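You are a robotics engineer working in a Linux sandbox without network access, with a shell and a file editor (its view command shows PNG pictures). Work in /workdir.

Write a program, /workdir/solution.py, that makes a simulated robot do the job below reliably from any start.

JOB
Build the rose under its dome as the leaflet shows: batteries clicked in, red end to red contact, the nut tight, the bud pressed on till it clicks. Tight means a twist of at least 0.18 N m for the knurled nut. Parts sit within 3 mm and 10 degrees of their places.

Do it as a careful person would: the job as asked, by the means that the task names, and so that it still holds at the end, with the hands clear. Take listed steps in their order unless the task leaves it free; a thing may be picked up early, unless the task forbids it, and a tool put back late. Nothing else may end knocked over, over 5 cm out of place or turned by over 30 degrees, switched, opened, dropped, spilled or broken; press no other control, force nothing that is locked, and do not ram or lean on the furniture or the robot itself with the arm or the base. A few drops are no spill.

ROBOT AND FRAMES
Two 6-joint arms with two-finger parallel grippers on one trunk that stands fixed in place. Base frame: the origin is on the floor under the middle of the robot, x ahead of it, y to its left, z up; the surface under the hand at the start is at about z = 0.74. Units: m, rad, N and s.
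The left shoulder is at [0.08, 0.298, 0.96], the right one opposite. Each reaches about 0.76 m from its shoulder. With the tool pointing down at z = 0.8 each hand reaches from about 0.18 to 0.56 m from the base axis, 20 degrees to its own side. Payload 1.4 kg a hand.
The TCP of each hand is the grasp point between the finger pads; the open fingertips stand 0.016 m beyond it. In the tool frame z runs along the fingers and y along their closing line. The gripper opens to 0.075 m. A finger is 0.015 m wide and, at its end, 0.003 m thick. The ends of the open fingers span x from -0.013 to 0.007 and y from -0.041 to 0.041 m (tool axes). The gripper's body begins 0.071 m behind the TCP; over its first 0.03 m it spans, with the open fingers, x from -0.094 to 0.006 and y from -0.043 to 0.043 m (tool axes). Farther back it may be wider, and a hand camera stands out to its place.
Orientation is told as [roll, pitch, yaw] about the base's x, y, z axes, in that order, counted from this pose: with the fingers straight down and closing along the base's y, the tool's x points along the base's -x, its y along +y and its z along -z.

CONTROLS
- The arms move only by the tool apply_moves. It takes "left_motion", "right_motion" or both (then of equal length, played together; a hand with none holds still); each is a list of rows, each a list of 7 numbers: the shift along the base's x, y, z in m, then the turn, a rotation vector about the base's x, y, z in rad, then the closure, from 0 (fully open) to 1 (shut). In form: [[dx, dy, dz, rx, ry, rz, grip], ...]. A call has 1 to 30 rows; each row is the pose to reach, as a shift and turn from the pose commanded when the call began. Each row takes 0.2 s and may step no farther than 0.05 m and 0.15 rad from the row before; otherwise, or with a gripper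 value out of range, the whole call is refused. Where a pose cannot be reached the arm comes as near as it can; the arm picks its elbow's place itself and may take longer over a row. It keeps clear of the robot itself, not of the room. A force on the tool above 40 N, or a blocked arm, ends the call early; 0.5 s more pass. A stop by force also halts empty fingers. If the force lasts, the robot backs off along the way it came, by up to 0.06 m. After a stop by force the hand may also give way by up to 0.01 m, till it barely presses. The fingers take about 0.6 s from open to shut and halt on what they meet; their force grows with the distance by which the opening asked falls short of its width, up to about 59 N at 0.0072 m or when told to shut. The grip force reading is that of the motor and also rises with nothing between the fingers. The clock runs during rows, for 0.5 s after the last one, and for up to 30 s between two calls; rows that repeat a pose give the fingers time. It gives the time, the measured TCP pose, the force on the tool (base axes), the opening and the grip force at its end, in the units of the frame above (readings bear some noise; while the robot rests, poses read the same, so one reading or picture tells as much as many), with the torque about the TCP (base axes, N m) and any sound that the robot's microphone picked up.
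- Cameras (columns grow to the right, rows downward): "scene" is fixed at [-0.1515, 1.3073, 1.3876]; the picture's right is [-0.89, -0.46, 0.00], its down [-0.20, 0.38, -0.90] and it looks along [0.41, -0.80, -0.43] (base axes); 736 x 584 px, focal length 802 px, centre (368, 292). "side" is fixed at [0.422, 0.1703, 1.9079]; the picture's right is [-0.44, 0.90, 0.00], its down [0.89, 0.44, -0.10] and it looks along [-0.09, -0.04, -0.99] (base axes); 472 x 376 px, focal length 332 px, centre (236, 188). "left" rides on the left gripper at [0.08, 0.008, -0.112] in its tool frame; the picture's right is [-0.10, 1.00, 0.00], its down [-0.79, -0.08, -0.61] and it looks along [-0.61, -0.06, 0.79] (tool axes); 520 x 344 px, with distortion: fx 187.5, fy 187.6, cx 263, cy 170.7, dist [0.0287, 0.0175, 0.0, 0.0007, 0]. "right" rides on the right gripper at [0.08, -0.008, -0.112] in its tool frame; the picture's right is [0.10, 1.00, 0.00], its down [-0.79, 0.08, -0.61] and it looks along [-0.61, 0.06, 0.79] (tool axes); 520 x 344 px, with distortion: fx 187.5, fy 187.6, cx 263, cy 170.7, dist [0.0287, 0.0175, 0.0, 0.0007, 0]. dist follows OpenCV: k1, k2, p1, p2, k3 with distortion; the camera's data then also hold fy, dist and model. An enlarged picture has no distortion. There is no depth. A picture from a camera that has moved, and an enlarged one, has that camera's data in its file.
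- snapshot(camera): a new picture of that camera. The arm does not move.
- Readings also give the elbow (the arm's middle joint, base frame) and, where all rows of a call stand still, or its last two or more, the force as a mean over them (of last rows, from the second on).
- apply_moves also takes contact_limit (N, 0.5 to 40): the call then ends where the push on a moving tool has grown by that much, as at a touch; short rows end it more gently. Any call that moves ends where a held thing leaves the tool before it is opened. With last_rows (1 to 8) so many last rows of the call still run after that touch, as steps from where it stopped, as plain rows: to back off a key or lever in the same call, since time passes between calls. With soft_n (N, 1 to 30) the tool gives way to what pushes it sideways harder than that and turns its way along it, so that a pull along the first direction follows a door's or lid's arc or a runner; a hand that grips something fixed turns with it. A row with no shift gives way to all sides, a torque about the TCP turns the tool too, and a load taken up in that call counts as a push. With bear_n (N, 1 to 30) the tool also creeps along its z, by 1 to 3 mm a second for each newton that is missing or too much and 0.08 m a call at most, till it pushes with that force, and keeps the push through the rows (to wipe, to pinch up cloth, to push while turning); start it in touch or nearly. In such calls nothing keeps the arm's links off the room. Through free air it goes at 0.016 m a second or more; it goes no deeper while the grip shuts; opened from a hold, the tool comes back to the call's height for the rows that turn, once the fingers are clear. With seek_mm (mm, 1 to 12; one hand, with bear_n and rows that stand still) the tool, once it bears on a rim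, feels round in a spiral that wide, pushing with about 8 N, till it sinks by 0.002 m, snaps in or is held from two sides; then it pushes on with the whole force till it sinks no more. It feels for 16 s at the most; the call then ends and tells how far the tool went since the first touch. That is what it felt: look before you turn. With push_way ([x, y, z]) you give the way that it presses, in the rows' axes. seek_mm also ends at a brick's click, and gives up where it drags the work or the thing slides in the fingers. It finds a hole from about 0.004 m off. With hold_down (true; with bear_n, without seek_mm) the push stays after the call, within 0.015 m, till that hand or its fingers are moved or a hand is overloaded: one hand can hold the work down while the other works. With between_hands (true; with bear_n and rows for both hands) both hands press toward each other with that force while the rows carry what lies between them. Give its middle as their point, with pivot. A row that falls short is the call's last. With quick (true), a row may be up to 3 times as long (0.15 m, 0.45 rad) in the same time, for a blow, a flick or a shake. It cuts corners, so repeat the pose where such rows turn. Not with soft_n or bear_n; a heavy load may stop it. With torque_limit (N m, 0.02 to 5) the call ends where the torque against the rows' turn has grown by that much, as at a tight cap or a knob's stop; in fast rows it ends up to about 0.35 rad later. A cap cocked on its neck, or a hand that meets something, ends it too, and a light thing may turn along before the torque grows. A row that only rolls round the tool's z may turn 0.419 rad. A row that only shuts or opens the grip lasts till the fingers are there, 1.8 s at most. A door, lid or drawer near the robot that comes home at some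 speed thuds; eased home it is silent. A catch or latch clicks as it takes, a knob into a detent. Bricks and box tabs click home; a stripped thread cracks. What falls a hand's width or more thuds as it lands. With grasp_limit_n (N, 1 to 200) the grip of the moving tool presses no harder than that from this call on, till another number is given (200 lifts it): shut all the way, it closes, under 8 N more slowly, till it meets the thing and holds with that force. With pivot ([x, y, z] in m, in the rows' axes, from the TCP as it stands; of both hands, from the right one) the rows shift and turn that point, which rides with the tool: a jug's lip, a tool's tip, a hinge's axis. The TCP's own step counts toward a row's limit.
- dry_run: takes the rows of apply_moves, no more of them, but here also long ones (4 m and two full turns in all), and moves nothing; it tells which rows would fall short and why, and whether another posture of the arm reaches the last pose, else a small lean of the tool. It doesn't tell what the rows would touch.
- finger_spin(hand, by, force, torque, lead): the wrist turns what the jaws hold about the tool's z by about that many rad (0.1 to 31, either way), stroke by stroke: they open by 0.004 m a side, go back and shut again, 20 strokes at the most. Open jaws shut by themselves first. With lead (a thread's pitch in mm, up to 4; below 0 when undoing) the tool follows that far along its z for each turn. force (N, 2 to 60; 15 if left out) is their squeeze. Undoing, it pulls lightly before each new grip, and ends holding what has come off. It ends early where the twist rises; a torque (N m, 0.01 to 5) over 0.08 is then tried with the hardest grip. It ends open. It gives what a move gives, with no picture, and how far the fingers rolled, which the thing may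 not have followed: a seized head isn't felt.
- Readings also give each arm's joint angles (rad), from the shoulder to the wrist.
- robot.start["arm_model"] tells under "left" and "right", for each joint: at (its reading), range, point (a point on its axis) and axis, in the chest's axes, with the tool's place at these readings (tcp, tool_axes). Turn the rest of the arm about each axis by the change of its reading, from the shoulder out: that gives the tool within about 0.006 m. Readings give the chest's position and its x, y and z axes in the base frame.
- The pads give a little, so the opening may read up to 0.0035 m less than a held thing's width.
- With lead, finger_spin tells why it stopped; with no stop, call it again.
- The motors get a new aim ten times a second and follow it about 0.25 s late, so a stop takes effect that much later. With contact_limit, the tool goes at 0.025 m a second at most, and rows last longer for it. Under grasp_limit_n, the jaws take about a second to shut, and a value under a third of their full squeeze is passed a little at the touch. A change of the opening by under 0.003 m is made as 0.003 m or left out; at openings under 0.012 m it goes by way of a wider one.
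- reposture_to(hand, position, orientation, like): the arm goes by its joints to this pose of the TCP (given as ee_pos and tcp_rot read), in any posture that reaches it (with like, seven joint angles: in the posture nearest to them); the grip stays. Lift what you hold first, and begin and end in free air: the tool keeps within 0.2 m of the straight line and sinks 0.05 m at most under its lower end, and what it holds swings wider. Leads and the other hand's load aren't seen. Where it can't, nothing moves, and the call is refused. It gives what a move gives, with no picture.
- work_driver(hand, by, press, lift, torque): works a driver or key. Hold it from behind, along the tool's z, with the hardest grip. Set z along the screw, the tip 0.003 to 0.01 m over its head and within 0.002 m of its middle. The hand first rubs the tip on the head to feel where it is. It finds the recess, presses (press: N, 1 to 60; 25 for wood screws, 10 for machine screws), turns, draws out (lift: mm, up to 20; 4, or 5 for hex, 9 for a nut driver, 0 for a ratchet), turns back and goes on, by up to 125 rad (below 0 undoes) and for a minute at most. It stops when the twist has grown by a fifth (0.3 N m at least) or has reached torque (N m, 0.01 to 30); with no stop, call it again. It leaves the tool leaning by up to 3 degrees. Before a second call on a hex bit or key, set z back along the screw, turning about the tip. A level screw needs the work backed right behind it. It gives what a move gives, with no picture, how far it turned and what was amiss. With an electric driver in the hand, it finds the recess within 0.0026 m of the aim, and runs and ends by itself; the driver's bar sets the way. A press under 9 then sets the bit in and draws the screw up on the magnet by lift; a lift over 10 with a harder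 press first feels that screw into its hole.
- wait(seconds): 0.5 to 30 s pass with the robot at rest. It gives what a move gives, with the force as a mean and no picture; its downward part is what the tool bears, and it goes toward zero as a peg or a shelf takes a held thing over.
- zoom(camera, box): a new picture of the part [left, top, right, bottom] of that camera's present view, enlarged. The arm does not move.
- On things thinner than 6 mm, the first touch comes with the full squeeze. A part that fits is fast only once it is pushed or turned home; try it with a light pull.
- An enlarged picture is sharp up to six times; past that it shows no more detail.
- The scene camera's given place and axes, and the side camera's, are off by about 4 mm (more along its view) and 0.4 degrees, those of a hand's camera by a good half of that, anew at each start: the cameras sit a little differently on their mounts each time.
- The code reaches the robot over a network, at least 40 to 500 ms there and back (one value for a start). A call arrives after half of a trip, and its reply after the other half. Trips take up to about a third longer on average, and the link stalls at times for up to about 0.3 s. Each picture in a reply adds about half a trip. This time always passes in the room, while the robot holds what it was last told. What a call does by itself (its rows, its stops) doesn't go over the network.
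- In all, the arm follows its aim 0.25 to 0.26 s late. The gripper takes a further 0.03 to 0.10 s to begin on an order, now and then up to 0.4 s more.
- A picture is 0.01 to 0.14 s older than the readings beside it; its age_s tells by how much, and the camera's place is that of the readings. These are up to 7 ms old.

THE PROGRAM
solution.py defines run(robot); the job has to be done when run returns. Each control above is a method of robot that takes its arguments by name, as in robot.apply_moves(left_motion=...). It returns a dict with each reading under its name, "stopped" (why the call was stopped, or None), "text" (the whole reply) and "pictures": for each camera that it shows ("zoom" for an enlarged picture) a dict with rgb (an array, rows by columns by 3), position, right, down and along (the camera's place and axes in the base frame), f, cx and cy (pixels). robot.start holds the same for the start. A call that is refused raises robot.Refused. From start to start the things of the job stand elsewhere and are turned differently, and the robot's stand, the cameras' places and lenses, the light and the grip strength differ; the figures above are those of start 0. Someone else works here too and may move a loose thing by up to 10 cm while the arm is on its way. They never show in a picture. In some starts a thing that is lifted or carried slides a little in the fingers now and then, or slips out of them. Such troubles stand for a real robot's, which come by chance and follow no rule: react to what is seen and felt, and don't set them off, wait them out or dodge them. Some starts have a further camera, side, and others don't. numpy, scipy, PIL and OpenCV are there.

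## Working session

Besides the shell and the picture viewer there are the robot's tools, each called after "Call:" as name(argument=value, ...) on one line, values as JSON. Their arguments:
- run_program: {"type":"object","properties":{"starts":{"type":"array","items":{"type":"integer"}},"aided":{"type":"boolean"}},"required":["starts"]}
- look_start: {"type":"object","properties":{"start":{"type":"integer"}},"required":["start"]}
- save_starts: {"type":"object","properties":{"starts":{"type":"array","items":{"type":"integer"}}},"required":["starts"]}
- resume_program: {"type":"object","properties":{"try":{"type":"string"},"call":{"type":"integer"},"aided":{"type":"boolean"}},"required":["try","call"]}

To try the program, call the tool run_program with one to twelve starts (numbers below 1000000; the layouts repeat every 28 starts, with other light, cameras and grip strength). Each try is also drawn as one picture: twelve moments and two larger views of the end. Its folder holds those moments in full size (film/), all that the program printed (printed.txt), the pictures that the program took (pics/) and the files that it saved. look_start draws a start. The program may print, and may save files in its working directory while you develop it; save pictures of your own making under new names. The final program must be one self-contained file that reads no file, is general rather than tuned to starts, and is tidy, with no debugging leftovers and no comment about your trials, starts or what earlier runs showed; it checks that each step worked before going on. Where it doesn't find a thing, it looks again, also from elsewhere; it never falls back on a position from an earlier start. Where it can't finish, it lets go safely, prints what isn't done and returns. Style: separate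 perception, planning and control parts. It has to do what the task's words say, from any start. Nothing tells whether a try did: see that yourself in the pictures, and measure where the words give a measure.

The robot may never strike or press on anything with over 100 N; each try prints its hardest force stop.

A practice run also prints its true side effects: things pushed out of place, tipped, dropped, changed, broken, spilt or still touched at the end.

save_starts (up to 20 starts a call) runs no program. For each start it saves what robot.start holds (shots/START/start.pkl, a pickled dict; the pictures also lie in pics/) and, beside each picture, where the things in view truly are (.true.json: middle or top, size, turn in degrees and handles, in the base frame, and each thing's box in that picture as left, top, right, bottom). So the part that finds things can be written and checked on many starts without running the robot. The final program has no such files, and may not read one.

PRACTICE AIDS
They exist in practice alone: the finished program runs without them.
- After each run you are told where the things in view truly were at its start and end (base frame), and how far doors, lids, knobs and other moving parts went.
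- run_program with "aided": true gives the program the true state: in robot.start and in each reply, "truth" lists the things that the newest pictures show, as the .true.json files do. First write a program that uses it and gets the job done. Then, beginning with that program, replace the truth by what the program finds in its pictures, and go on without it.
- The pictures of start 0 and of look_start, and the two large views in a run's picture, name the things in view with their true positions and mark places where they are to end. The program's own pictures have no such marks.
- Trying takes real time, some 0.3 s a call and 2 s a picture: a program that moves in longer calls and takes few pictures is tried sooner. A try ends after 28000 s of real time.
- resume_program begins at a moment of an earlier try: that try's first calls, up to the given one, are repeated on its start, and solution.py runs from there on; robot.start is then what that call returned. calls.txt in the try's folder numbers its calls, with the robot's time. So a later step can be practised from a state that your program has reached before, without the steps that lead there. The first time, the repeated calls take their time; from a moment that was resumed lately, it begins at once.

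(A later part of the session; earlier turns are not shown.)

Call:
run_program(starts=[191,192,193,194,197,213], aided=true)

```text
start 191: the program ran to its end; ended at 1144 s after 796 calls; force stops 0; side effects: none; picture: runs/054_start191/film.png
truly, at the start (base frame, m): dome base middle [0.467, 0.007, 0.767], turned -89.0 degrees; battery cover middle [0.304, -0.036, 0.747], turned -103.0 degrees; rose stem middle [0.504, 0.132, 0.799], turned -90.0 degrees; rose leaf middle [0.551, 0.422, 0.745], turned -78.0 degrees; rose leaf middle [0.426, 0.331, 0.75], turned -178.0 degrees; rose leaf middle [0.349, -0.101, 0.745], turned 75.0 degrees; rose calyx middle [0.399, 0.426, 0.75], turned -62.0 degrees; outer petal middle [0.459, 0.189, 0.744], turned 75.0 degrees; outer petal middle [0.705, 0.325, 0.744], turned -69.0 degrees; outer petal middle [0.626, 0.22, 0.744], turned 171.0 degrees; outer petal middle [0.589, 0.081, 0.744], turned -55.0 degrees; large petal ring middle [0.31, 0.436, 0.76], turned -59.0 degrees; small petal ring middle [0.273, 0.317, 0.757], turned -176.0 degrees; clear dome middle [0.462, -0.351, 0.831], turned -8.0 degrees; battery middle [0.562, -0.203, 0.747], turned 49.0 degrees; battery middle [0.269, 0.077, 0.747], turned 68.0 degrees
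truly, at the end (base frame, m): dome base middle [0.468, 0.01, 0.767], turned -92.0 degrees; battery cover middle [0.468, 0.01, 0.777], turned 90.0 degrees; rose stem middle [0.468, 0.01, 0.826], turned -91.0 degrees; rose leaf middle [0.468, -0.012, 0.833], turned -92.0 degrees; rose leaf middle [0.446, 0.011, 0.805], turned 178.0 degrees; rose leaf middle [0.469, 0.032, 0.819], turned 88.0 degrees; rose calyx middle [0.468, 0.01, 0.845], turned 179.0 degrees; outer petal middle [0.496, 0.011, 0.869], turned -1.0 degrees; outer petal middle [0.468, -0.018, 0.869], turned -91.0 degrees; outer petal middle [0.469, 0.038, 0.869], turned 89.0 degrees; outer petal middle [0.44, 0.011, 0.869], turned 179.0 degrees; large petal ring middle [0.469, 0.011, 0.875], turned -43.0 degrees; small petal ring middle [0.468, 0.011, 0.882], turned 60.0 degrees; clear dome middle [0.467, 0.009, 0.861], turned -22.0 degrees; battery middle [0.439, 0.011, 0.761], turned -92.0 degrees; battery middle [0.497, 0.009, 0.761], turned -90.0 degrees
back petal: the fingers missed the petal
back petal: the fingers missed the petal
The rose stands under its dome.

start 192: the program ran to its end; ended at 1193 s after 827 calls; force stops 0; side effects: none; picture: runs/054_start192/film.png
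truly, at the start (base frame, m): dome base middle [0.469, -0.15, 0.767], turned -81.0 degrees; battery cover middle [0.337, -0.394, 0.747], turned -106.0 degrees; rose stem middle [0.488, -0.015, 0.799], turned -90.0 degrees; rose leaf middle [0.403, 0.188, 0.757], turned -124.0 degrees; rose leaf middle [0.292, -0.002, 0.745], turned 35.0 degrees; rose leaf middle [0.327, -0.18, 0.745], turned 27.0 degrees; rose calyx middle [0.409, 0.084, 0.761], turned -179.0 degrees; outer petal middle [0.533, 0.28, 0.744], turned -107.0 degrees; outer petal middle [0.352, 0.322, 0.744], turned -158.0 degrees; outer petal middle [0.657, 0.204, 0.744], turned -51.0 degrees; outer petal middle [0.603, -0.021, 0.744], turned 82.0 degrees; large petal ring middle [0.356, 0.278, 0.76], turned -8.0 degrees; small petal ring middle [0.464, 0.289, 0.757], turned 38.0 degrees; clear dome middle [0.584, -0.499, 0.831], turned 18.0 degrees; battery middle [0.616, -0.387, 0.747], turned 11.0 degrees; battery middle [0.556, -0.331, 0.747], turned -63.0 degrees
truly, at the end (base frame, m): dome base middle [0.469, -0.15, 0.767], turned -81.0 degrees; battery cover middle [0.47, -0.151, 0.777], turned 131.0 degrees; rose stem middle [0.47, -0.15, 0.826], turned -80.0 degrees; rose leaf middle [0.448, -0.154, 0.805], turned -171.0 degrees; rose leaf middle [0.466, -0.129, 0.819], turned 99.0 degrees; rose leaf middle [0.473, -0.172, 0.833], turned -81.0 degrees; rose calyx middle [0.47, -0.15, 0.845], turned -170.0 degrees; outer petal middle [0.464, -0.123, 0.869], turned 100.0 degrees; outer petal middle [0.498, -0.146, 0.869], turned 10.0 degrees; outer petal middle [0.475, -0.178, 0.869], turned -80.0 degrees; outer petal middle [0.442, -0.155, 0.869], turned -170.0 degrees; large petal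 ring middle [0.47, -0.15, 0.875], turned -32.0 degrees; small petal ring middle [0.47, -0.15, 0.882], turned -10.0 degrees; clear dome middle [0.468, -0.152, 0.861], turned 6.0 degrees; battery middle [0.44, -0.155, 0.761], turned -81.0 degrees; battery middle [0.498, -0.146, 0.761], turned -81.0 degrees
right petal: something is in the way of the left hand
The rose stands under its dome.

start 193: the program ran to its end; ended at 1543 s after 1018 calls; force stops 0; side effects: none; picture: runs/054_start193/film.png
truly, at the start (base frame, m): dome base middle [0.458, -0.109, 0.767], turned -91.0 degrees; battery cover middle [0.296, -0.419, 0.747], turned 147.0 degrees; rose stem middle [0.488, 0.035, 0.799], turned -90.0 degrees; rose leaf middle [0.436, 0.118, 0.745], turned -95.0 degrees; rose leaf middle [0.315, -0.092, 0.745], turned 174.0 degrees; rose leaf middle [0.342, 0.048, 0.757], turned -128.0 degrees; rose calyx middle [0.504, 0.347, 0.75], turned 85.0 degrees; outer petal middle [0.643, 0.331, 0.744], turned -33.0 degrees; outer petal middle [0.575, 0.128, 0.76], turned 173.0 degrees; outer petal middle [0.595, 0.277, 0.744], turned -60.0 degrees; outer petal middle [0.685, -0.068, 0.744], turned -179.0 degrees; large petal ring middle [0.424, 0.336, 0.76], turned -72.0 degrees; small petal ring middle [0.531, 0.035, 0.773], turned 157.0 degrees; clear dome middle [0.57, -0.33, 0.831], turned 156.0 degrees; battery middle [0.318, -0.174, 0.747], turned -12.0 degrees; battery middle [0.447, -0.26, 0.747], turned -30.0 degrees
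truly, at the end (base frame, m): dome base middle [0.538, -0.091, 0.767], turned -96.0 degrees; battery cover middle [0.537, -0.091, 0.777], turned 41.0 degrees; rose stem middle [0.539, -0.09, 0.826], turned -96.0 degrees; rose leaf middle [0.537, -0.112, 0.833], turned -95.0 degrees; rose leaf middle [0.54, -0.069, 0.819], turned 85.0 degrees; rose leaf middle [0.517, -0.088, 0.805], turned 174.0 degrees; rose calyx middle [0.539, -0.09, 0.845], turned -7.0 degrees; outer petal middle [0.535, -0.118, 0.869], turned -97.0 degrees; outer petal middle [0.541, -0.062, 0.869], turned 83.0 degrees; outer petal middle [0.567, -0.094, 0.869], turned -7.0 degrees; outer petal middle [0.511, -0.087, 0.869], turned 173.0 degrees; large petal ring middle [0.539, -0.09, 0.875], turned -130.0 degrees; small petal ring middle [0.539, -0.09, 0.882], turned 141.0 degrees; clear dome middle [0.538, -0.09, 0.861], turned 131.0 degrees; battery middle [0.567, -0.094, 0.761], turned -96.0 degrees; battery middle [0.509, -0.087, 0.761], turned -96.0 degrees
back battery: the base is not where it was
back battery: the base is not where it was
back battery: the base is not where it was
nut: the nut cannot be picked up
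The rose stands under its dome.

start 194: the program ran to its end; ended at 1073 s after 797 calls; force stops 0; side effects: none; picture: runs/054_start194/film.png
truly, at the start (base frame, m): dome base middle [0.512, -0.344, 0.767], turned 178.0 degrees; battery cover middle [0.354, -0.653, 0.747], turned 91.0 degrees; rose stem middle [0.492, -0.184, 0.799], turned -89.0 degrees; rose leaf middle [0.393, -0.02, 0.752], turned 10.0 degrees; rose leaf middle [0.264, 0.032, 0.75], turned 45.0 degrees; rose leaf middle [0.286, -0.172, 0.752], turned -156.0 degrees; rose calyx middle [0.37, 0.042, 0.761], turned -114.0 degrees; outer petal middle [0.545, 0.055, 0.76], turned -156.0 degrees; outer petal middle [0.646, 0.117, 0.744], turned 158.0 degrees; outer petal middle [0.573, 0.183, 0.744], turned -141.0 degrees; outer petal middle [0.368, -0.229, 0.744], turned -127.0 degrees; large petal ring middle [0.64, -0.026, 0.76], turned -120.0 degrees; small petal ring middle [0.629, -0.186, 0.757], turned 70.0 degrees; clear dome middle [0.564, -0.626, 0.831], turned 167.0 degrees; battery middle [0.455, -0.538, 0.747], turned -101.0 degrees; battery middle [0.381, -0.354, 0.747], turned 45.0 degrees
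truly, at the end (base frame, m): dome base middle [0.512, -0.344, 0.767], turned 178.0 degrees; battery cover middle [0.512, -0.344, 0.777], turned 14.0 degrees; rose stem middle [0.512, -0.344, 0.826], turned -92.0 degrees; rose leaf middle [0.49, -0.344, 0.833], turned 178.0 degrees; rose leaf middle [0.533, -0.345, 0.819], turned -4.0 degrees; rose leaf middle [0.513, -0.322, 0.805], turned 86.0 degrees; rose calyx middle [0.512, -0.345, 0.845], turned -92.0 degrees; outer petal middle [0.511, -0.373, 0.869], turned -92.0 degrees; outer petal middle [0.513, -0.317, 0.869], turned 88.0 degrees; outer petal middle [0.54, -0.345, 0.869], turned -2.0 degrees; outer petal middle [0.484, -0.344, 0.869], turned 178.0 degrees; large petal ring middle [0.512, -0.345, 0.875], turned -89.0 degrees; small petal ring middle [0.512, -0.345, 0.882], turned 42.0 degrees; clear dome middle [0.512, -0.344, 0.861], turned -146.0 degrees; battery middle [0.513, -0.315, 0.761], turned 178.0 degrees; battery middle [0.511, -0.373, 0.761], turned 178.0 degrees
right petal: the fingers missed the petal
The rose stands under its dome.

start 197: the program ran to its end; ended at 1048 s after 791 calls; force stops 0; side effects: none; picture: runs/054_start197/film.png
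truly, at the start (base frame, m): dome base middle [0.536, -0.24, 0.767], turned 99.0 degrees; battery cover middle [0.339, -0.417, 0.747], turned 130.0 degrees; rose stem middle [0.505, 0.059, 0.799], turned -91.0 degrees; rose leaf middle [0.559, 0.35, 0.745], turned 17.0 degrees; rose leaf middle [0.507, -0.107, 0.745], turned -84.0 degrees; rose leaf middle [0.334, 0.078, 0.757], turned -168.0 degrees; rose calyx middle [0.3, -0.045, 0.75], turned -114.0 degrees; outer petal middle [0.59, 0.303, 0.76], turned -81.0 degrees; outer petal middle [0.678, 0.138, 0.744], turned 167.0 degrees; outer petal middle [0.453, 0.265, 0.744], turned 11.0 degrees; outer petal middle [0.628, -0.08, 0.744], turned 121.0 degrees; large petal ring middle [0.595, 0.223, 0.776], turned 100.0 degrees; small petal ring middle [0.574, 0.147, 0.773], turned 111.0 degrees; clear dome middle [0.501, -0.412, 0.831], turned 179.0 degrees; battery middle [0.323, -0.185, 0.747], turned -93.0 degrees; battery middle [0.422, -0.277, 0.747], turned -79.0 degrees
truly, at the end (base frame, m): dome base middle [0.537, -0.24, 0.767], turned 99.0 degrees; battery cover middle [0.536, -0.24, 0.777], turned -25.0 degrees; rose stem middle [0.537, -0.239, 0.826], turned -80.0 degrees; rose leaf middle [0.534, -0.218, 0.833], turned 99.0 degrees; rose leaf middle [0.558, -0.235, 0.805], turned 11.0 degrees; rose leaf middle [0.541, -0.261, 0.819], turned -79.0 degrees; rose calyx middle [0.537, -0.239, 0.845], turned -170.0 degrees; outer petal middle [0.565, -0.235, 0.869], turned 10.0 degrees; outer petal middle [0.51, -0.244, 0.869], turned -170.0 degrees; outer petal middle [0.541, -0.267, 0.869], turned -80.0 degrees; outer petal middle [0.532, -0.212, 0.869], turned 100.0 degrees; large petal ring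 middle [0.537, -0.239, 0.875], turned 16.0 degrees; small petal ring middle [0.538, -0.239, 0.882], turned 86.0 degrees; clear dome middle [0.535, -0.241, 0.861], turned 147.0 degrees; battery middle [0.566, -0.235, 0.761], turned 100.0 degrees; battery middle [0.508, -0.244, 0.761], turned 99.0 degrees
The rose stands under its dome.

start 213: the program ran to its end; ended at 1247 s after 889 calls; force stops 0; side effects: none; picture: runs/054_start213/film.png
truly, at the start (base frame, m): dome base middle [0.456, -0.109, 0.767], turned -88.0 degrees; battery cover middle [0.377, -0.409, 0.747], turned -96.0 degrees; rose stem middle [0.475, 0.033, 0.799], turned -91.0 degrees; rose leaf middle [0.416, 0.209, 0.75], turned -131.0 degrees; rose leaf middle [0.288, 0.152, 0.75], turned 13.0 degrees; rose leaf middle [0.315, -0.105, 0.751], turned 155.0 degrees; rose calyx middle [0.271, 0.032, 0.75], turned -128.0 degrees; outer petal middle [0.605, 0.277, 0.744], turned -83.0 degrees; outer petal middle [0.544, 0.307, 0.744], turned 109.0 degrees; outer petal middle [0.366, 0.342, 0.744], turned -22.0 degrees; outer petal middle [0.551, -0.242, 0.744], turned 52.0 degrees; large petal ring middle [0.596, 0.025, 0.76], turned 29.0 degrees; small petal ring middle [0.59, 0.3, 0.757], turned 105.0 degrees; clear dome middle [0.54, -0.445, 0.831], turned 65.0 degrees; battery middle [0.502, -0.233, 0.747], turned -173.0 degrees; battery middle [0.301, -0.035, 0.747], turned -8.0 degrees
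truly, at the end (base frame, m): dome base middle [0.456, -0.109, 0.767], turned -88.0 degrees; battery cover middle [0.456, -0.11, 0.777], turned 24.0 degrees; rose stem middle [0.456, -0.109, 0.826], turned -85.0 degrees; rose leaf middle [0.458, -0.131, 0.833], turned -87.0 degrees; rose leaf middle [0.435, -0.11, 0.805], turned -178.0 degrees; rose leaf middle [0.455, -0.088, 0.819], turned 93.0 degrees; rose calyx middle [0.457, -0.109, 0.845], turned -176.0 degrees; outer petal middle [0.457, -0.137, 0.869], turned -86.0 degrees; outer petal middle [0.429, -0.112, 0.869], turned -176.0 degrees; outer petal middle [0.484, -0.107, 0.87], turned 4.0 degrees; outer petal middle [0.455, -0.081, 0.869], turned 94.0 degrees; large petal ring middle [0.457, -0.109, 0.875], turned 16.0 degrees; small petal ring middle [0.456, -0.109, 0.882], turned 60.0 degrees; clear dome middle [0.455, -0.11, 0.861], turned 45.0 degrees; battery middle [0.485, -0.108, 0.761], turned -88.0 degrees; battery middle [0.427, -0.11, 0.761], turned -89.0 degrees
cover: the cover is not where it was
front leaf: something is in the way of the left hand
right leaf: something is in the way of the left hand
The rose stands under its dome.
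```

```bash
cd /workdir; for s in 191 192 193 194 197 213; do echo == $s; grep -E "\] (lean|plumb|TRUTH)" runs/054_start$s/notes.txt | sed 's/small petal //g; s/large petal /L/g; s/dome //' | cut -c1-210; done; grep -H -E "hangs" runs/054_start*/notes.txt | cut -c9-
```

```text
== 191
[720] lean base 0.68 d[0.6 -0.7 0.2 0deg] bud 0.85 d[-0.3 -0.2 0.3 1deg] [ 0.9 1.5 127.2] le/ri/sc/si
[720] TRUTH [('base', [0.468, 0.01, 0.767]), ('rose calyx', [0.469, 0.011, 0.845]), ('Lring', [0.469, 0.011, 0.875]), ('ring', [0.469, 0.011, 0.882])]
[729] plumb [-0.9 -1.0 -0.0 0deg] [-0.2 0.7 0.5 0deg]
[741] lean base 0.67 d[0.1 -0.9 0.2 0deg] bud 0.85 d[-0.2 -0.2 0.3 0deg] [ 0.7 1.3 127.2] le/ri/sc/si
[741] TRUTH [('base', [0.468, 0.01, 0.767]), ('rose calyx', [0.468, 0.01, 0.845]), ('Lring', [0.469, 0.011, 0.875]), ('ring', [0.469, 0.011, 0.882])]
[751] plumb [-0.7 -1.0 -0.0 0deg] [0.8 0.8 0.4 0deg]
== 192
[737] lean base 0.72 d[-0.4 1.2 0.4 0deg] bud 0.84 d[0.0 -0.3 0.5 2deg] [ 2.8 0.8 127.6] le/ri/sc/si
[737] TRUTH [('base', [0.469, -0.15, 0.767]), ('rose calyx', [0.471, -0.15, 0.845]), ('Lring', [0.471, -0.149, 0.875]), ('ring', [0.471, -0.15, 0.882])]
[747] plumb [-2.5 -1.2 0.0 0deg] [0.7 0.6 0.5 1deg]
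[759] lean base 0.73 d[0.4 0.1 0.3 1deg] bud 0.84 d[-0.2 -0.2 0.4 2deg] [ 1.6 0.4 127.6] le/ri/sc/si
[759] TRUTH [('base', [0.469, -0.15, 0.767]), ('rose calyx', [0.47, -0.15, 0.845]), ('Lring', [0.47, -0.15, 0.875]), ('ring', [0.471, -0.15, 0.882])]
[768] plumb [-1.5 -0.5 -0.0 0deg] [0.7 -0.9 -0.3 0deg]
== 193
[931] lean base 0.74 d[2.9 -0.8 0.2 3deg] bud 0.84 d[0.1 -0.3 0.3 1deg] [ 1.7 0.8 127.2] le/ri/sc/si
[931] TRUTH [('base', [0.538, -0.091, 0.767]), ('rose calyx', [0.539, -0.09, 0.845]), ('Lring', [0.539, -0.09, 0.875]), ('ring', [0.539, -0.09, 0.882])]
[942] plumb [-3.9 0.4 0.0 0deg] [0.7 0.7 0.2 1deg]
[954] lean base 0.74 d[0.0 -0.3 0.1 1deg] bud 0.84 d[-0.1 -0.3 0.3 1deg] [ 1.3 0.3 127.2] le/ri/sc/si
[954] TRUTH [('base', [0.538, -0.091, 0.767]), ('rose calyx', [0.539, -0.09, 0.845]), ('Lring', [0.539, -0.09, 0.875]), ('ring', [0.539, -0.09, 0.882])]
[964] plumb [-1.8 -0.1 0.0 0deg] [0.9 0.0 1.3 0deg]
== 194
[737] lean base 0.78 d[-0.5 0.6 0.1 2deg] bud 0.82 d[0.0 0.2 0.3 0deg] [ 0.8 -1.5 127.2] le/ri/sc/si
[737] TRUTH [('base', [0.512, -0.344, 0.767]), ('rose calyx', [0.513, -0.345, 0.845]), ('Lring', [0.513, -0.345, 0.875]), ('ring', [0.513, -0.346, 0.882])]
[746] plumb [-0.7 1.7 -0.0 0deg] [0.0 -0.2 0.6 0deg]
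[758] lean base 0.78 d[-0.4 0.8 0.1 1deg] bud 0.83 d[0.1 0.2 0.1 0deg] [ -0.4 -1.2 127. ] le/ri/sc/si
[758] TRUTH [('base', [0.512, -0.344, 0.767]), ('rose calyx', [0.512, -0.345, 0.845]), ('Lring', [0.512, -0.345, 0.875]), ('ring', [0.512, -0.345, 0.882])]
== 197
[751] lean base 0.73 d[0.8 -0.4 0.1 0deg] bud 0.83 d[-0.0 -0.2 0.3 1deg] [ 0.4 0.1 127.3] le/ri/sc/si
[751] TRUTH [('base', [0.537, -0.24, 0.767]), ('rose calyx', [0.537, -0.239, 0.845]), ('Lring', [0.537, -0.239, 0.875]), ('ring', [0.538, -0.239, 0.882])]
== 213
[827] lean base 0.74 d[-0.5 -0.1 0.6 1deg] bud 0.85 d[0.1 -0.0 0.3 1deg] [ 1.9 0.5 127.3] le/ri/sc/si
[827] TRUTH [('base', [0.456, -0.109, 0.767]), ('rose calyx', [0.457, -0.109, 0.845]), ('Lring', [0.457, -0.109, 0.875]), ('ring', [0.457, -0.109, 0.882])]
[836] plumb [-1.9 1.0 0.0 0deg] [0.1 0.0 -1.0 0deg]
[848] lean base 0.74 d[-0.5 -0.3 0.4 0deg] bud 0.85 d[-0.1 -0.1 0.2 1deg] [ 1. 0.3 127.2] le/ri/sc/si
[848] TRUTH [('base', [0.456, -0.109, 0.767]), ('rose calyx', [0.457, -0.109, 0.845]), ('Lring', [0.457, -0.109, 0.875]), ('ring', [0.456, -0.109, 0.882])]
_start191/notes.txt:[788] hangs [1.1 0.4 3.1]
_start192/notes.txt:[803] hangs [1.2 0.8 1.3]
_start192/notes.txt:[808] hangs [-1.6 0.1 1.2]
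_start192/notes.txt:[813] hangs [-1.9 -0.5 1.3]
_start192/notes.txt:[819] hangs [0.6 0.8 2.8]
_start193/notes.txt:[996] hangs [-0.9 1.1 4.4]
_start193/notes.txt:[1010] hangs [-0.7 -0.1 1.3]
_start194/notes.txt:[789] hangs [-0.1 0.3 1.2]
_start197/notes.txt:[783] hangs [-1.2 -0. 1.9]
_start213/notes.txt:[881] hangs [-0.2 -0.6 1.9]
```

```bash
cd /workdir; sed -n '1,/===== nut/p' runs/054_start193/notes.txt | grep -v "raw\|\] \[" | cut -c1-170 | head -120
```

```text
[104] PLAN back battery right 1.8 13.0 w 14.0 None
[107] before pick battery 0.76 d[-0.5 -0.2 -0.1 0deg] ri/sc
[108] at grasp [-0.3 -0.5 0.3] elbow 1.94
[109] shut 12.6 56.0
[112] hold battery 0.73 d[0.6 -0.5 -0.6 0deg] ri/sc
[112] seat 1.5 12.8 6.0
[117] slid? [0. 0. 0.] 0.07 0.07 [ 1.4 -2.5 0. ]
[117] slid? [12. 0. 0.] 0.07 0.09 [16.7 -5.8 -0. ]
[117] slid? [-12. -0. -0.] 0.07 0.07 [-7.1 -5.1 -0. ]
[117] slid? [ 0. 12. 0.] 0.07 0.08 [2. 6.9 0. ]
[117] slid? [ -0. -12. -0.] 0.07 0.08 [ 2.5 -14.6 -0.1]
[117] aim battery 0.71 d[0.2 0.1 -0.1 1deg] base 0.07 d[1.1 -0.4 -0.1 3deg] all 0.07 ri/sc/si
[118] TROUBLE the base is not where it was
[121] hold battery 0.71 d[0.1 0.3 0.0 1deg] ri/sc
[122] moved base 1187.7 385.1
[122] moved nut 55.5 10.8
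[132] refit petal 0.78
[132] refit nut 0.35
[180] refit cover 0.89
[180] refit tray 0.63
[180] refit near board 0.77
[180] refit far board 0.69
[180] refit cradle 0.79
[180] refit dome 0.78
[180] refit stem 0.82
[180] refit large ring 0.63
[180] refit petal 0.85
[180] refit petal 0.85
[180] refit small ring 0.83
[180] refit petal 0.72
[180] refit petal 0.68
[180] refit battery 0.83
[180] refit calyx 0.62
[180] refit leaf 0.82
[180] refit leaf 0.77
[180] refit leaf 0.8
[180] refit bud 0.77
[180] refit base 0.12
[237] refit cover 0.88
[237] refit tray 0.68
[237] refit near board 0.81
[237] refit far board 0.73
[237] refit cradle 0.76
[237] refit dome 0.75
[237] refit stem 0.81
[237] refit large ring 0.65
[237] refit petal 0.81
[237] refit petal 0.75
[237] refit small ring 0.81
[237] refit petal 0.81
[237] refit petal 0.76
[237] refit battery 0.8
[237] refit calyx 0.68
[237] refit leaf 0.81
[237] refit leaf 0.74
[237] refit leaf 0.75
[237] refit bud 0.81
[237] refit base 0.18
[255] refit stem 0.63
[255] refit petal 0.82
[255] refit small ring 0.83
[255] refit battery 0.81
[255] refit base 0.16
[255] found nut 0.44 [473.7 -82.9 750.5] 24.7
[255] stage [ 405. -154.9 747.1]
[259] PLAN back battery right 1.6 37.0 w 14.0 None
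[262] before pick battery 0.72 d[1.7 -0.8 -0.4 0deg] ri/sc
[263] at grasp [-0.3 -2.2 0.6] elbow 1.94
[265] at grasp [-0.6 -2.9 0.3] elbow 1.94
[267] at grasp [2.8 1. 0.6] elbow 1.93
[268] shut 12.6 56.2
[271] hold battery 0.74 d[-1.5 -0.3 -0.4 1deg] ri/sc
[271] seat 0.8 39.6 0.0
[276] slid? [0. 0. 0.] 0.14 0.44 [-6.2 12.7 -0.1]
[276] slid? [12. 0. 0.] 0.14 0.12 [ 6.2 4.2 -0.3]
[276] slid? [-12. -0. -0.] 0.14 0.45 [-6.3 12.6 -0.1]
[276] slid? [ 0. 12. 0.] 0.14 0.43 [-6.1 12.7 -0.1]
[276] slid? [ -0. -12. -0.] 0.14 0.19 [-4. 2.7 -0.5]
[276] aim battery 0.63 d[0.9 -0.1 -1.1 1deg] base 0.14 d[-1.7 1.1 0.1 1deg] all 0.14 ri/sc/si
[277] TROUBLE the base is not where it was
[280] hold battery 0.79 d[0.7 -0.0 -1.1 0deg] ri/sc
[290] refit stem 0.6
[290] refit petal 0.74
[290] refit small ring 0.62
[290] refit battery 0.68
[290] refit nut 0.54
[290] refit base 0.23
[290] seat 0.8 39.6 0.0
[294] slid? [0. 0. 0.] 0.10 0.17 [-7.6 10.7 -0.4]
[294] slid? [12. 0. 0.] 0.10 0.09 [ 8.4 4.5 -0.3]
[294] slid? [-12. -0. -0.] 0.10 0.13 [-6. 4.8 -0.7]
[294] slid? [ 0. 12. 0.] 0.10 0.47 [-12. 24.3 0. ]
[294] slid? [ -0. -12. -0.] 0.10 0.12 [-3.1 -5.3 -0.2]
[294] aim battery 0.68 d[-0.4 -0.1 0.9 1deg] base 0.10 d[-2.3 0.7 0.0 1deg] all 0.10 ri/sc
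[295] TROUBLE the base is not where it was
[298] hold battery 0.78 d[-0.6 -0.1 1.2 1deg] ri/sc
[308] refit stem 0.74
[308] refit petal 0.86
[308] refit small ring 0.84
[308] refit battery 0.82
[308] refit nut 0.24
[308] refit base 0.17
[308] found nut 0.43 [472.6 -86.8 751.2] 27.9
[308] seat 0.9 37.6 0.0
[312] slid? [0. 0. 0.] 0.12 0.52 [-8.2 13.5 -0.1]
[312] aim battery 0.69 d[0.8 0.1 -1.2 1deg] base 0.54 d[-0.1 0.1 -0.1 3deg] all 0.54 ri/sc
[312] hover [15.3 11.8 16.8]
[315] slid? [0. 0. 0.] 0.50 0.53 [-0. 0.6 -0.1]
[315] slid? [12. 0. 0.] 0.50 0.52 [ 0. 0.6 -0. ]
[315] slid? [-12. -0. -0.] 0.50 0.53 [-0.2 0.6 -0.1]
[315] slid? [ 0. 12. 0.] 0.50 0.52 [-0.2 0.9 -0. ]
[315] slid? [ -0. -12. -0.] 0.50 0.52 [-0. 0.4 -0.1]
[315] aim battery 0.69 d[0.1 -0.1 -0.4 0deg] base 0.50 d[-0.1 0.5 -0.0 2deg] all 0.50 ri/sc
[315] hover [ 3.2 0.4 15.5]
[318] slid? [0. 0. 0.] 0.51 0.50 [-0.3 0.6 -0. ]
[318] slid? [12. 0. 0.] 0.51 0.49 [-0.1 0.6 0. ]
[318] slid? [-12. -0. -0.] 0.51 0.52 [-0.3 0.5 -0. ]
[318] slid? [ 0. 12. 0.] 0.51 0.51 [-0.3 0.7 -0. ]
[318] slid? [ -0. -12. -0.] 0.51 0.51 [-0.2 0.5 -0. ]
[318] aim battery 0.70 d[0.0 0.0 0.0 0deg] base 0.51 d[-0.2 0.4 -0.0 3deg] all 0.51 ri/sc
```

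```bash
cd /workdir; cat src/bench.py; sed -n '1,/===== nut/p' runs/054_start193/notes.txt | grep -v "refit\|slid\|raw" | cut -c1-170 | sed -n '8,75p'
```

```text
import itertools
import cv2
import numpy as np
from geometry import *
from shapes import *
from fitting import *
from spotting import *

# ----------------------------------------------------------------------------
# What lies where on the bench.
# ----------------------------------------------------------------------------
BENCH_LOW, BENCH_HIGH = (0.14, -0.76), (0.88, 0.92)
ROUND, SLIGHT, ANY = [0], np.arange(-45, 46, 3) * DEG, np.arange(0, 180, 5) * DEG
# kind, its colours, the height at which they are looked for, the yaws to try
FLAT_THINGS = [(BASE, [BROWN, DARK, BRASS], 22, ROUND), (COVER, [OLIVE], 4, ROUND), (TRAY, [RED], 12, ANY),
               (NEAR_BOARD, [WOOD], 12, SLIGHT), (FAR_BOARD, [WOOD], 12, SLIGHT), (CRADLE, [WOOD], 12, ANY)]
SMALL_PARTS = {RED: [BATTERY, PETAL, LARGE_RING, SMALL_RING], GREEN: [LEAF, CALYX], PINK: [BUD], BRASS: [NUT]}
PART_HEIGHTS, BASE_LEVELS = [4, 12, 22, 34], [12, 32, 115]
UPRIGHT = [kind for kind, *_ in FLAT_THINGS] + [DOME]
SURE = 0.66


class Thing:
    """Something on the bench, in a hand or on another thing; agreement is how well pictures bore its outline out.

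    A part that is built in has a place: where it belongs in the base's frame, and may have been heard to click.
    The failures are the tool poses at which picking it up has not worked, and the misfits the hands and tool poses
    with which it did not go in; the stages are the poses in which it was set down.
    """

    place, clicked, failures, misfits, stages = np.eye(4), False, (), (), ()

    def __init__(self, kind, transform, agreement=1.0):
        self.kind, self.holder, self.local, self.agreement = kind, None, transform, agreement

    @property
    def pose(self):
        return self.local if self.holder is None else self.holder.pose @ self.local

    @pose.setter
    def pose(self, transform):
        self.local = transform if self.holder is None else inverse(self.holder.pose) @ transform

    def put_on(self, holder, transform):
        self.holder = holder
        self.pose = transform

    @property
    def shape(self):
        return self.kind.mesh, self.pose

    @property
    def points(self):
        return apply(self.pose, self.kind.mesh.points)

    @property
    def middle(self):
        return apply(self.pose, self.kind.mesh.middle)

    @property
    def top(self):
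        points = self.points
        return points[points[:, 2] > points[:, 2].max() - 2 * MM].mean(0) * (1, 1, 0) + points[:, 2].max() * UP


def least_agreement(kind):
    return 0.22 if kind is DOME else 0.42


def unlikeliness(kind, transform, scenery):
    """How much it counts against a pose of a part that it hangs in the air, leans or coincides with another part."""
    return (40 * max(0, hovering(kind, transform, scenery) - 2.5 * MM) + 0.04 * min(kind.unrest(transform), 2.5)
            + max(0, overlap(kind, transform, scenery) - 0.25))


def upright_link(transform):
    return Link(transform, spread([10 * MM, 10 * MM, 0.2 * MM], [1e-3, 1e-3, 10 * DEG]))


class Bench:
    """The table top and the things found on it."""

    def __init__(self, things=(), corners=None):
        self.things, self.corners = list(things), corners

    def of(self, kind):
        return [thing for thing in self.things if thing.kind is kind]

    def loose(self, kind):
        return [thing for thing in self.of(kind) if thing.holder is None]

    def without(self, *things):
        return Bench([thing for thing in self.things if thing not in things], self.corners)

    def lacks(self, kind):
        return len(self.of(kind)) < kind.count

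    def scenery(self, spot, *without):
        """The shapes that may hide, or show behind, something at this spot."""
        return [thing.shape for thing in self.things if thing not in without
                and np.linalg.norm(thing.middle - spot) < thing.kind.mesh.radius + 0.15]

    def free_cells(self, chart, kinds):
        """The cells over the table that nothing of these kinds covers."""
        free = chart.under(self.corners)
        for thing in self.things:
            if thing.kind in kinds and thing.holder is None:
                free &= ~chart.under(thing.points, 16 * MM if thing.kind is TRAY else 4 * MM)
        return free

    def find_table(self, chart):
        bare = cv2.morphologyEx(np.uint8(chart.shares([TABLE], [0]) > 0.5), cv2.MORPH_OPEN, np.ones((3, 3), np.uint8))
        _, labels, sizes, _ = cv2.connectedComponentsWithStats(bare)
        cells = chart.grid[labels == 1 + sizes[1:, cv2.CC_STAT_AREA].argmax()]
        self.corners = cv2.convexHull(np.float32(cells[:, :2]))[:, 0]

    def find_leaflet(self, features, views):
        """The leaning plane that holds most of the picture features, and the white stretch of it."""
        features = features[(features[:, 2] > TABLE_HEIGHT + 0.03) & (abs(features[:, 1]) < 0.65)]
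        planes = np.array([at(yaw=yaw, pitch=30) for yaw in range(-60, 61)])
        depths = planes[:, :3, 0] @ (features - TABLE_HEIGHT * UP).T
        counts = np.array([(abs(row[:, None] - row) < 4 * MM).sum(1) for row in depths])
        if counts.max(initial=0) >= 10:
            index, point = np.unravel_index(counts.argmax(), counts.shape)
            heading = at(yaw=index - 60)
            edge = pose(TABLE_HEIGHT * UP) @ heading @ pose([depths[index, point] / np.cos(30 * DEG), 0, 0])
            along = np.arange(-1, 1, 5 * MM)
            sheet_points = np.stack(np.meshgrid([0], along, np.arange(0.01, 0.29, 0.01)), -1)[:, 0]
            white = votes(views, apply(edge @ at(pitch=30), sheet_points))[..., WHITE].mean(1)
            marks = apply(inverse(edge), features[abs(depths[index] - depths[index, point]) < 4 * MM])[:, 1]
            middle = along[(np.convolve(white, np.ones(86), "same") * (abs(along[:, None] - marks) < 0.215).mean(1) ** 2).argmax()]
            self.things.append(Thing(LEAFLET, edge @ pose([0, middle, 0])))

    def find_flat_things(self, chart):
        """Gives the pose of the table that these things stand on, against where it should be."""
        found = []
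        for kind, colours, height, yaws in FLAT_THINGS:
            if self.lacks(kind):
                colours = colours + [cover.kind.colour for cover in self.of(COVER) if kind is BASE and cover.holder]
                shares = chart.shares(colours, [height]) * self.free_cells(chart, [thing.kind for thing in self.things])
                transform, score = chart.footprint(kind, shares, yaws)
                if score > 0.3:
                    found.append(Thing(kind, transform))
                    self.things.append(found[-1])
        if not found:
            return np.eye(4)
        boards = self.of(NEAR_BOARD) + self.of(FAR_BOARD)
        for board, transform in zip(boards, sorted((board.pose for board in boards), key=lambda pose: pose[0, 3])):
            board.pose = transform
        centre = pose([0.45, 0, TABLE_HEIGHT])
        table = Link(centre, spread([1e-5, 1e-5, 5 * MM], [0.01, 0.01, 1e-5]))
        chains = {thing: [table, upright_link(inverse(centre) @ thing.pose)] for thing in found}
        Fit([(view, thing.kind.mesh, links) for thing, links in chains.items()
             for view in best_views(chart.views, thing.middle, thing.kind.mesh.radius / 2, 7)],
            lambda view: view.robot).solve([9 * MM, 5 * MM, 2.5 * MM, 1.5 * MM])
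        for thing, links in chains.items():
            thing.pose = centre @ links[1].pose
        return table.pose @ inverse(centre)

    def find_tall_things(self, chart):
        """The dome is told by its knob, and the stem by its top; if that does not stand, it is looked for lying."""
        for kind, heights, foot in ((DOME, [174], 0), (STEM, [60, 90], 3)):
            if self.lacks(kind):
                shares = np.mean([chart.shares([kind.colour], [height]) for height in heights], 0)
                spot, share = chart.peak(cv2.GaussianBlur(shares, (0, 0), 0.7) * self.free_cells(chart, [LEAFLET, BASE, COVER]))
                top = spot + heights[-1] * MM * UP
                views = best_views(chart.views, top, 0.03, 7)
                links = [upright_link(pose(spot + foot * MM * UP))]
                fit = Fit([(view, kind.mesh, links) for view in views], lambda view: self.scenery(spot) + view.robot)
                if share > 0.2 and fit.solve([5 * MM, 2.5 * MM, 1.5 * MM]).agreement(links[0])[0] > least_agreement(kind):
                    self.things.append(Thing(kind, links[0].pose))
        if self.lacks(STEM):
            free = self.free_cells(chart, [LEAFLET, BASE, LEAF, CALYX])
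            spot, share = chart.likeliest(STEM, chart.shares([GREEN], PART_HEIGHTS) * free)
            self.things += filter(None, [share > 0.3 and self.identify(spot, [STEM], chart.views)])

    def identify(self, spot, kinds, views):
        """The thing of one of these kinds that suits this spot best, or None."""
        scenery = self.scenery(spot)
        views = best_views(views, spot + 15 * MM * UP, 0.04, 6, scenery)
        guesses = {kind: likely_poses(kind, spot, views, scenery) for kind in kinds if len(views) >= 2}
        tried = []
        for count in (3, 10):
            for kind, poses in guesses.items():
                for guess in itertools.islice(poses, count):
                    transform, agreement = fit_part(kind, guess, views, scenery)
                    agreement -= unlikeliness(kind, transform, scenery)
                    tried.append(Thing(kind, grounded(kind, transform), agreement))
            tried.sort(key=lambda thing: -thing.agreement)
            if not tried or tried[0].agreement > SURE:
                break
            guesses = {thing.kind: guesses[thing.kind] for thing in tried[:5]}
        tried and print(spot[:2], [(t.kind.name, round(float(t.agreement), 2)) for t in tried[:5]])  # dev
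        return tried[0] if tried and tried[0].agreement > 0.42 else None

    def drop_unseen(self, views, low, high, lost):
        """Fits the loose things within a stretch of the bench again, and strikes off those that the views speak against.

        The lost thing goes too, unless they show it.
        """
        for thing in [thing for thing in self.things if thing.holder is None and thing.kind is not LEAFLET
                      and (thing is lost or ((thing.points[:, :2] > low) & (thing.points[:, :2] < high)).all())]:
            scenery = self.scenery(thing.middle, thing)
            shown = best_views(views, thing.middle, min(thing.kind.mesh.radius, 0.04), 6, scenery)
            if len(shown) >= 2:
                links = [upright_link(thing.pose) if thing.kind in UPRIGHT else free_link(thing.kind, thing.pose, 3 * MM, 8 * DEG)]
                fit = Fit([(view, thing.kind.mesh, links) for view in shown], lambda view: scenery + view.robot)
                agreement = fit.solve([4 * MM, 2.5 * MM, 1.5 * MM]).agreement(links[0])[0]
                agreement -= 0 if thing.kind in UPRIGHT else unlikeliness(thing.kind, links[0].pose, scenery)
                print("refit", thing.kind.name, round(agreement, 2))  # dev
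                if agreement > least_agreement(thing.kind) * (1 if thing is lost else 0.75):
                    thing.pose = links[0].pose if thing is lost or agreement > SURE - 0.1 else thing.pose
                    continue
            if len(shown) >= 2 or thing is lost:
                self.things.remove(thing)

    def find_small_parts(self, chart):
        for colour, kinds in SMALL_PARTS.items():
            shares = cv2.GaussianBlur(chart.shares([colour], PART_HEIGHTS), (0, 0), 1)
            untried = np.ones(shares.shape, bool)
            while any(map(self.lacks, kinds)):
                rest = shares * self.free_cells(chart, [LEAFLET, BASE, COVER, TRAY, STEM, *kinds])
                spot, share = chart.peak(rest * untried * (cv2.blur(rest, (3, 3)) > 0.75 * rest))
                if share < 0.15:
                    break
                untried &= ~chart.under(spot[None], 16 * MM)
                thing = self.identify(spot, list(filter(self.lacks, kinds)), chart.views)
                self.things += [thing] if thing else []
            for doubtful in [thing for thing in self.things if thing.kind in kinds and thing.agreement < SURE]:
                self.things.remove(doubtful)
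                spot = np.r_[doubtful.middle[:2], TABLE_HEIGHT]
                again = self.identify(spot, list(filter(self.lacks, kinds)), chart.views) or doubtful
                self.things.append(again if again.agreement > doubtful.agreement - 0.05 else doubtful)

    def find_on_base(self, kind, chart):
        """Looks for a part that has fallen into the base, onto it or into the flower."""
        built, found = [thing for thing in self.things if thing.holder in self.things], []
        for level in BASE_LEVELS:
            shares = chart.shares([kind.colour], [level + height for height in PART_HEIGHTS[:3]])
            shares *= chart.under(self.of(BASE)[0].points, 0.03)
            for thing in built:
                if thing.kind.colour == kind.colour and abs(thing.middle[2] - TABLE_HEIGHT - level * MM) < 0.03:
                    shares[chart.under(thing.points)] *= 0.6
            for _ in range(3):
                spot, share = chart.likeliest(kind, shares)
                shares[chart.under(spot[None], 20 * MM)] = 0
                found += filter(None, [share > 0.3 and self.identify(spot + level * MM * UP, [kind], chart.views)])
        found = [thing for thing in found if all(np.linalg.norm(thing.middle - other.middle) > 6 * MM for other in self.of(kind))]
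        self.things += sorted(found, key=lambda thing: thing.agreement)[-1:]
[118] TROUBLE the base is not where it was
[121] hold battery 0.71 d[0.1 0.3 0.0 1deg] ri/sc
[122] moved base 1187.7 385.1
[122] moved nut 55.5 10.8
[132] [ 0.5431 -0.1 ] [('nut', 0.37), ('nut', 0.36), ('nut', 0.36), ('nut', 0.36), ('nut', 0.36)]
[132] [ 0.5511 -0.14 ] [('nut', 0.33), ('nut', 0.31), ('nut', 0.29), ('nut', 0.29), ('nut', 0.12)]
[132] [ 0.5431 -0.12 ] [('nut', 0.35), ('nut', 0.34), ('nut', 0.24), ('nut', 0.2), ('nut', 0.2)]
[132] [ 0.5551 -0.16 ] [('nut', 0.34), ('nut', 0.33), ('nut', 0.32), ('nut', 0.29), ('nut', 0.26)]
[132] [ 0.5631 -0.18 ] [('nut', 0.26), ('nut', 0.24), ('nut', 0.24), ('nut', 0.21), ('nut', 0.17)]
[132] [ 0.6191 -0.18 ] [('nut', 0.24), ('nut', 0.22), ('nut', 0.15)]
[132] [ 0.5351 -0.08 ] [('nut', 0.37), ('nut', 0.36), ('nut', 0.35), ('nut', 0.34), ('nut', 0.3)]
[132] [ 0.5271 -0.06 ] [('nut', 0.28), ('nut', 0.27), ('nut', 0.26), ('nut', 0.24), ('nut', 0.21)]
[132] [ 0.5991 -0.088 ] [('nut', 0.11), ('nut', 0.02)]
[132] [ 0.5951 -0.136 ] [('nut', 0.14), ('nut', 0.09), ('nut', 0.05)]
[132] [ 0.5911 -0.18 ] [('nut', 0.15)]
[132] [ 0.5671 -0.2 ] [('nut', 0.23), ('nut', 0.12)]
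[132] [ 0.5791 -0.092 ] [('nut', 0.12)]
[132] [ 0.5751 -0.128 ] [('nut', 0.22), ('nut', 0.22), ('nut', 0.2), ('nut', 0.2), ('nut', 0.19)]
[132] [ 0.6191 -0.092 ] [('nut', 0.13), ('nut', 0.1), ('nut', 0.1), ('nut', 0.08), ('nut', 0.07)]
[132] [ 0.6111 -0.16 ] [('nut', 0.34), ('nut', 0.26), ('nut', 0.23), ('nut', 0.16)]
[132] [ 0.5431 -0.18 ] [('nut', 0.24), ('nut', 0.24), ('nut', 0.22), ('nut', 0.17), ('nut', 0.17)]
[132] [ 0.6391 -0.088 ] [('nut', 0.13), ('nut', 0.09), ('nut', 0.08), ('nut', 0.07), ('nut', 0.06)]
[132] [ 0.6191 -0.2 ] [('nut', 0.31), ('nut', 0.23), ('nut', 0.22), ('nut', 0.14)]
[132] [ 0.6391 -0.184 ] [('nut', 0.24), ('nut', 0.15)]
[132] [ 0.6151 -0.14 ] [('nut', 0.14), ('nut', 0.11), ('nut', 0.07), ('nut', 0.06), ('nut', 0.06)]
[180] [ 0.464 -0.076] [('nut', 0.28), ('nut', 0.27), ('nut', 0.23)]
[180] [ 0.464 -0.096] [('nut', 0.27), ('nut', 0.26), ('nut', 0.17), ('nut', 0.17), ('nut', 0.16)]
[180] [0.748 0.648] [('nut', 0.26), ('nut', 0.26), ('nut', 0.26), ('nut', 0.24), ('nut', 0.23)]
[180] [ 0.52 -0.04] [('nut', 0.23), ('nut', 0.22), ('nut', 0.12)]
[180] [0.796 0.628] [('nut', 0.26), ('nut', 0.24), ('nut', 0.22), ('nut', 0.2), ('nut', 0.15)]
[180] [0.816 0.624] [('nut', 0.21), ('nut', 0.2), ('nut', 0.2), ('nut', 0.18), ('nut', 0.13)]
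[180] [0.772 0.628] [('nut', 0.25), ('nut', 0.23), ('nut', 0.22), ('nut', 0.15), ('nut', 0.14)]
[180] [0.768 0.664] [('nut', 0.3), ('nut', 0.28), ('nut', 0.28), ('nut', 0.23), ('nut', 0.22)]
[180] [ 0.456 -0.056] [('nut', 0.33), ('nut', 0.25), ('nut', 0.25), ('nut', 0.06)]
[180] [ 0.364 -0.288] [('nut', 0.17), ('nut', 0.16), ('nut', -0.05), ('nut', -0.07)]
[180] [ 0.356 -0.244] [('nut', 0.21), ('nut', 0.21), ('nut', 0.19), ('nut', 0.19), ('nut', 0.18)]
[189] [ 0.5355 -0.0962] [('nut', 0.26), ('nut', 0.25), ('nut', 0.24), ('nut', 0.23), ('nut', 0.21)]
[189] [ 0.5395 -0.1242] [('nut', 0.25), ('nut', 0.24), ('nut', 0.23), ('nut', 0.22), ('nut', 0.2)]
[189] [ 0.5515 -0.1522] [('nut', 0.24), ('nut', 0.2), ('nut', 0.19), ('nut', 0.19), ('nut', 0.19)]
[189] [ 0.5355 -0.0922] [('nut', 0.23), ('nut', 0.23), ('nut', 0.23), ('nut', 0.22), ('nut', 0.21)]
[189] [ 0.5395 -0.1202] [('nut', 0.23), ('nut', 0.21), ('nut', 0.2), ('nut', 0.17), ('nut', 0.14)]
[189] [ 0.5235 -0.0642] [('nut', 0.25), ('nut', 0.23), ('nut', 0.23), ('nut', 0.21), ('nut', 0.19)]
[237] [0.82 0.628] [('nut', 0.17), ('nut', 0.12), ('nut', 0.1), ('nut', 0.09), ('nut', 0.08)]
[237] [0.8 0.628] [('nut', 0.19), ('nut', 0.18), ('nut', 0.13), ('nut', 0.12), ('nut', 0.06)]
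[237] [0.776 0.628] [('nut', 0.17), ('nut', 0.11), ('nut', 0.1), ('nut', 0.1)]
[237] [ 0.464 -0.084] [('nut', 0.4), ('nut', 0.34), ('nut', 0.27), ('nut', 0.27), ('nut', 0.26)]
[237] [ 0.46 -0.064] [('nut', 0.32), ('nut', 0.3), ('nut', 0.28), ('nut', 0.28)]
[237] [0.744 0.648] [('nut', 0.15), ('nut', 0.06), ('nut', 0.04), ('nut', 0.04), ('nut', 0.03)]
[237] [ 0.52 -0.04] [('nut', 0.28), ('nut', 0.22)]
[237] [ 0.46 -0.104] [('nut', 0.24), ('nut', 0.24), ('nut', 0.22), ('nut', 0.22), ('nut', 0.17)]
[237] [0.756 0.628] [('nut', 0.15), ('nut', 0.15), ('nut', 0.15), ('nut', 0.14), ('nut', 0.14)]
[237] [ 0.456 -0.044] [('nut', 0.28), ('nut', 0.27), ('nut', 0.26), ('nut', 0.23), ('nut', 0.22)]
[237] [ 0.364 -0.288] [('nut', 0.1), ('nut', 0.03), ('nut', -0.03)]
[246] [ 0.5385 -0.1004] [('nut', 0.28), ('nut', 0.26), ('nut', 0.24), ('nut', 0.22), ('nut', 0.22)]
[246] [ 0.5305 -0.0724] [('nut', 0.26), ('nut', 0.26), ('nut', 0.25), ('nut', 0.24), ('nut', 0.23)]
[246] [ 0.5545 -0.1404] [('nut', 0.2), ('nut', 0.17), ('nut', 0.17), ('nut', 0.15), ('nut', 0.13)]
[246] [ 0.5385 -0.1004] [('nut', 0.28), ('nut', 0.25), ('nut', 0.25), ('nut', 0.19), ('nut', 0.19)]
[246] [ 0.5305 -0.0724] [('nut', 0.24), ('nut', 0.22), ('nut', 0.22), ('nut', 0.22), ('nut', 0.22)]
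[246] [ 0.5425 -0.1284] [('nut', 0.27), ('nut', 0.27), ('nut', 0.26), ('nut', 0.25), ('nut', 0.2)]
[255] [ 0.6167 -0.1822] [('nut', 0.23), ('nut', 0.21), ('nut', 0.15), ('nut', 0.14), ('nut', 0.14)]
[255] [ 0.4607 -0.0662] [('nut', 0.44), ('nut', 0.34), ('nut', 0.32), ('nut', 0.32), ('nut', 0.28)]
[255] [ 0.4737 -0.0829] [('nut', 0.21), ('nut', 0.18), ('nut', 0.11), ('nut', 0.11), ('nut', 0.1)]
[255] found nut 0.44 [473.7 -82.9 750.5] 24.7
[255] stage [ 405. -154.9 747.1]
[259] PLAN back battery right 1.6 37.0 w 14.0 None
[262] before pick battery 0.72 d[1.7 -0.8 -0.4 0deg] ri/sc
[263] at grasp [-0.3 -2.2 0.6] elbow 1.94
[265] at grasp [-0.6 -2.9 0.3] elbow 1.94
```

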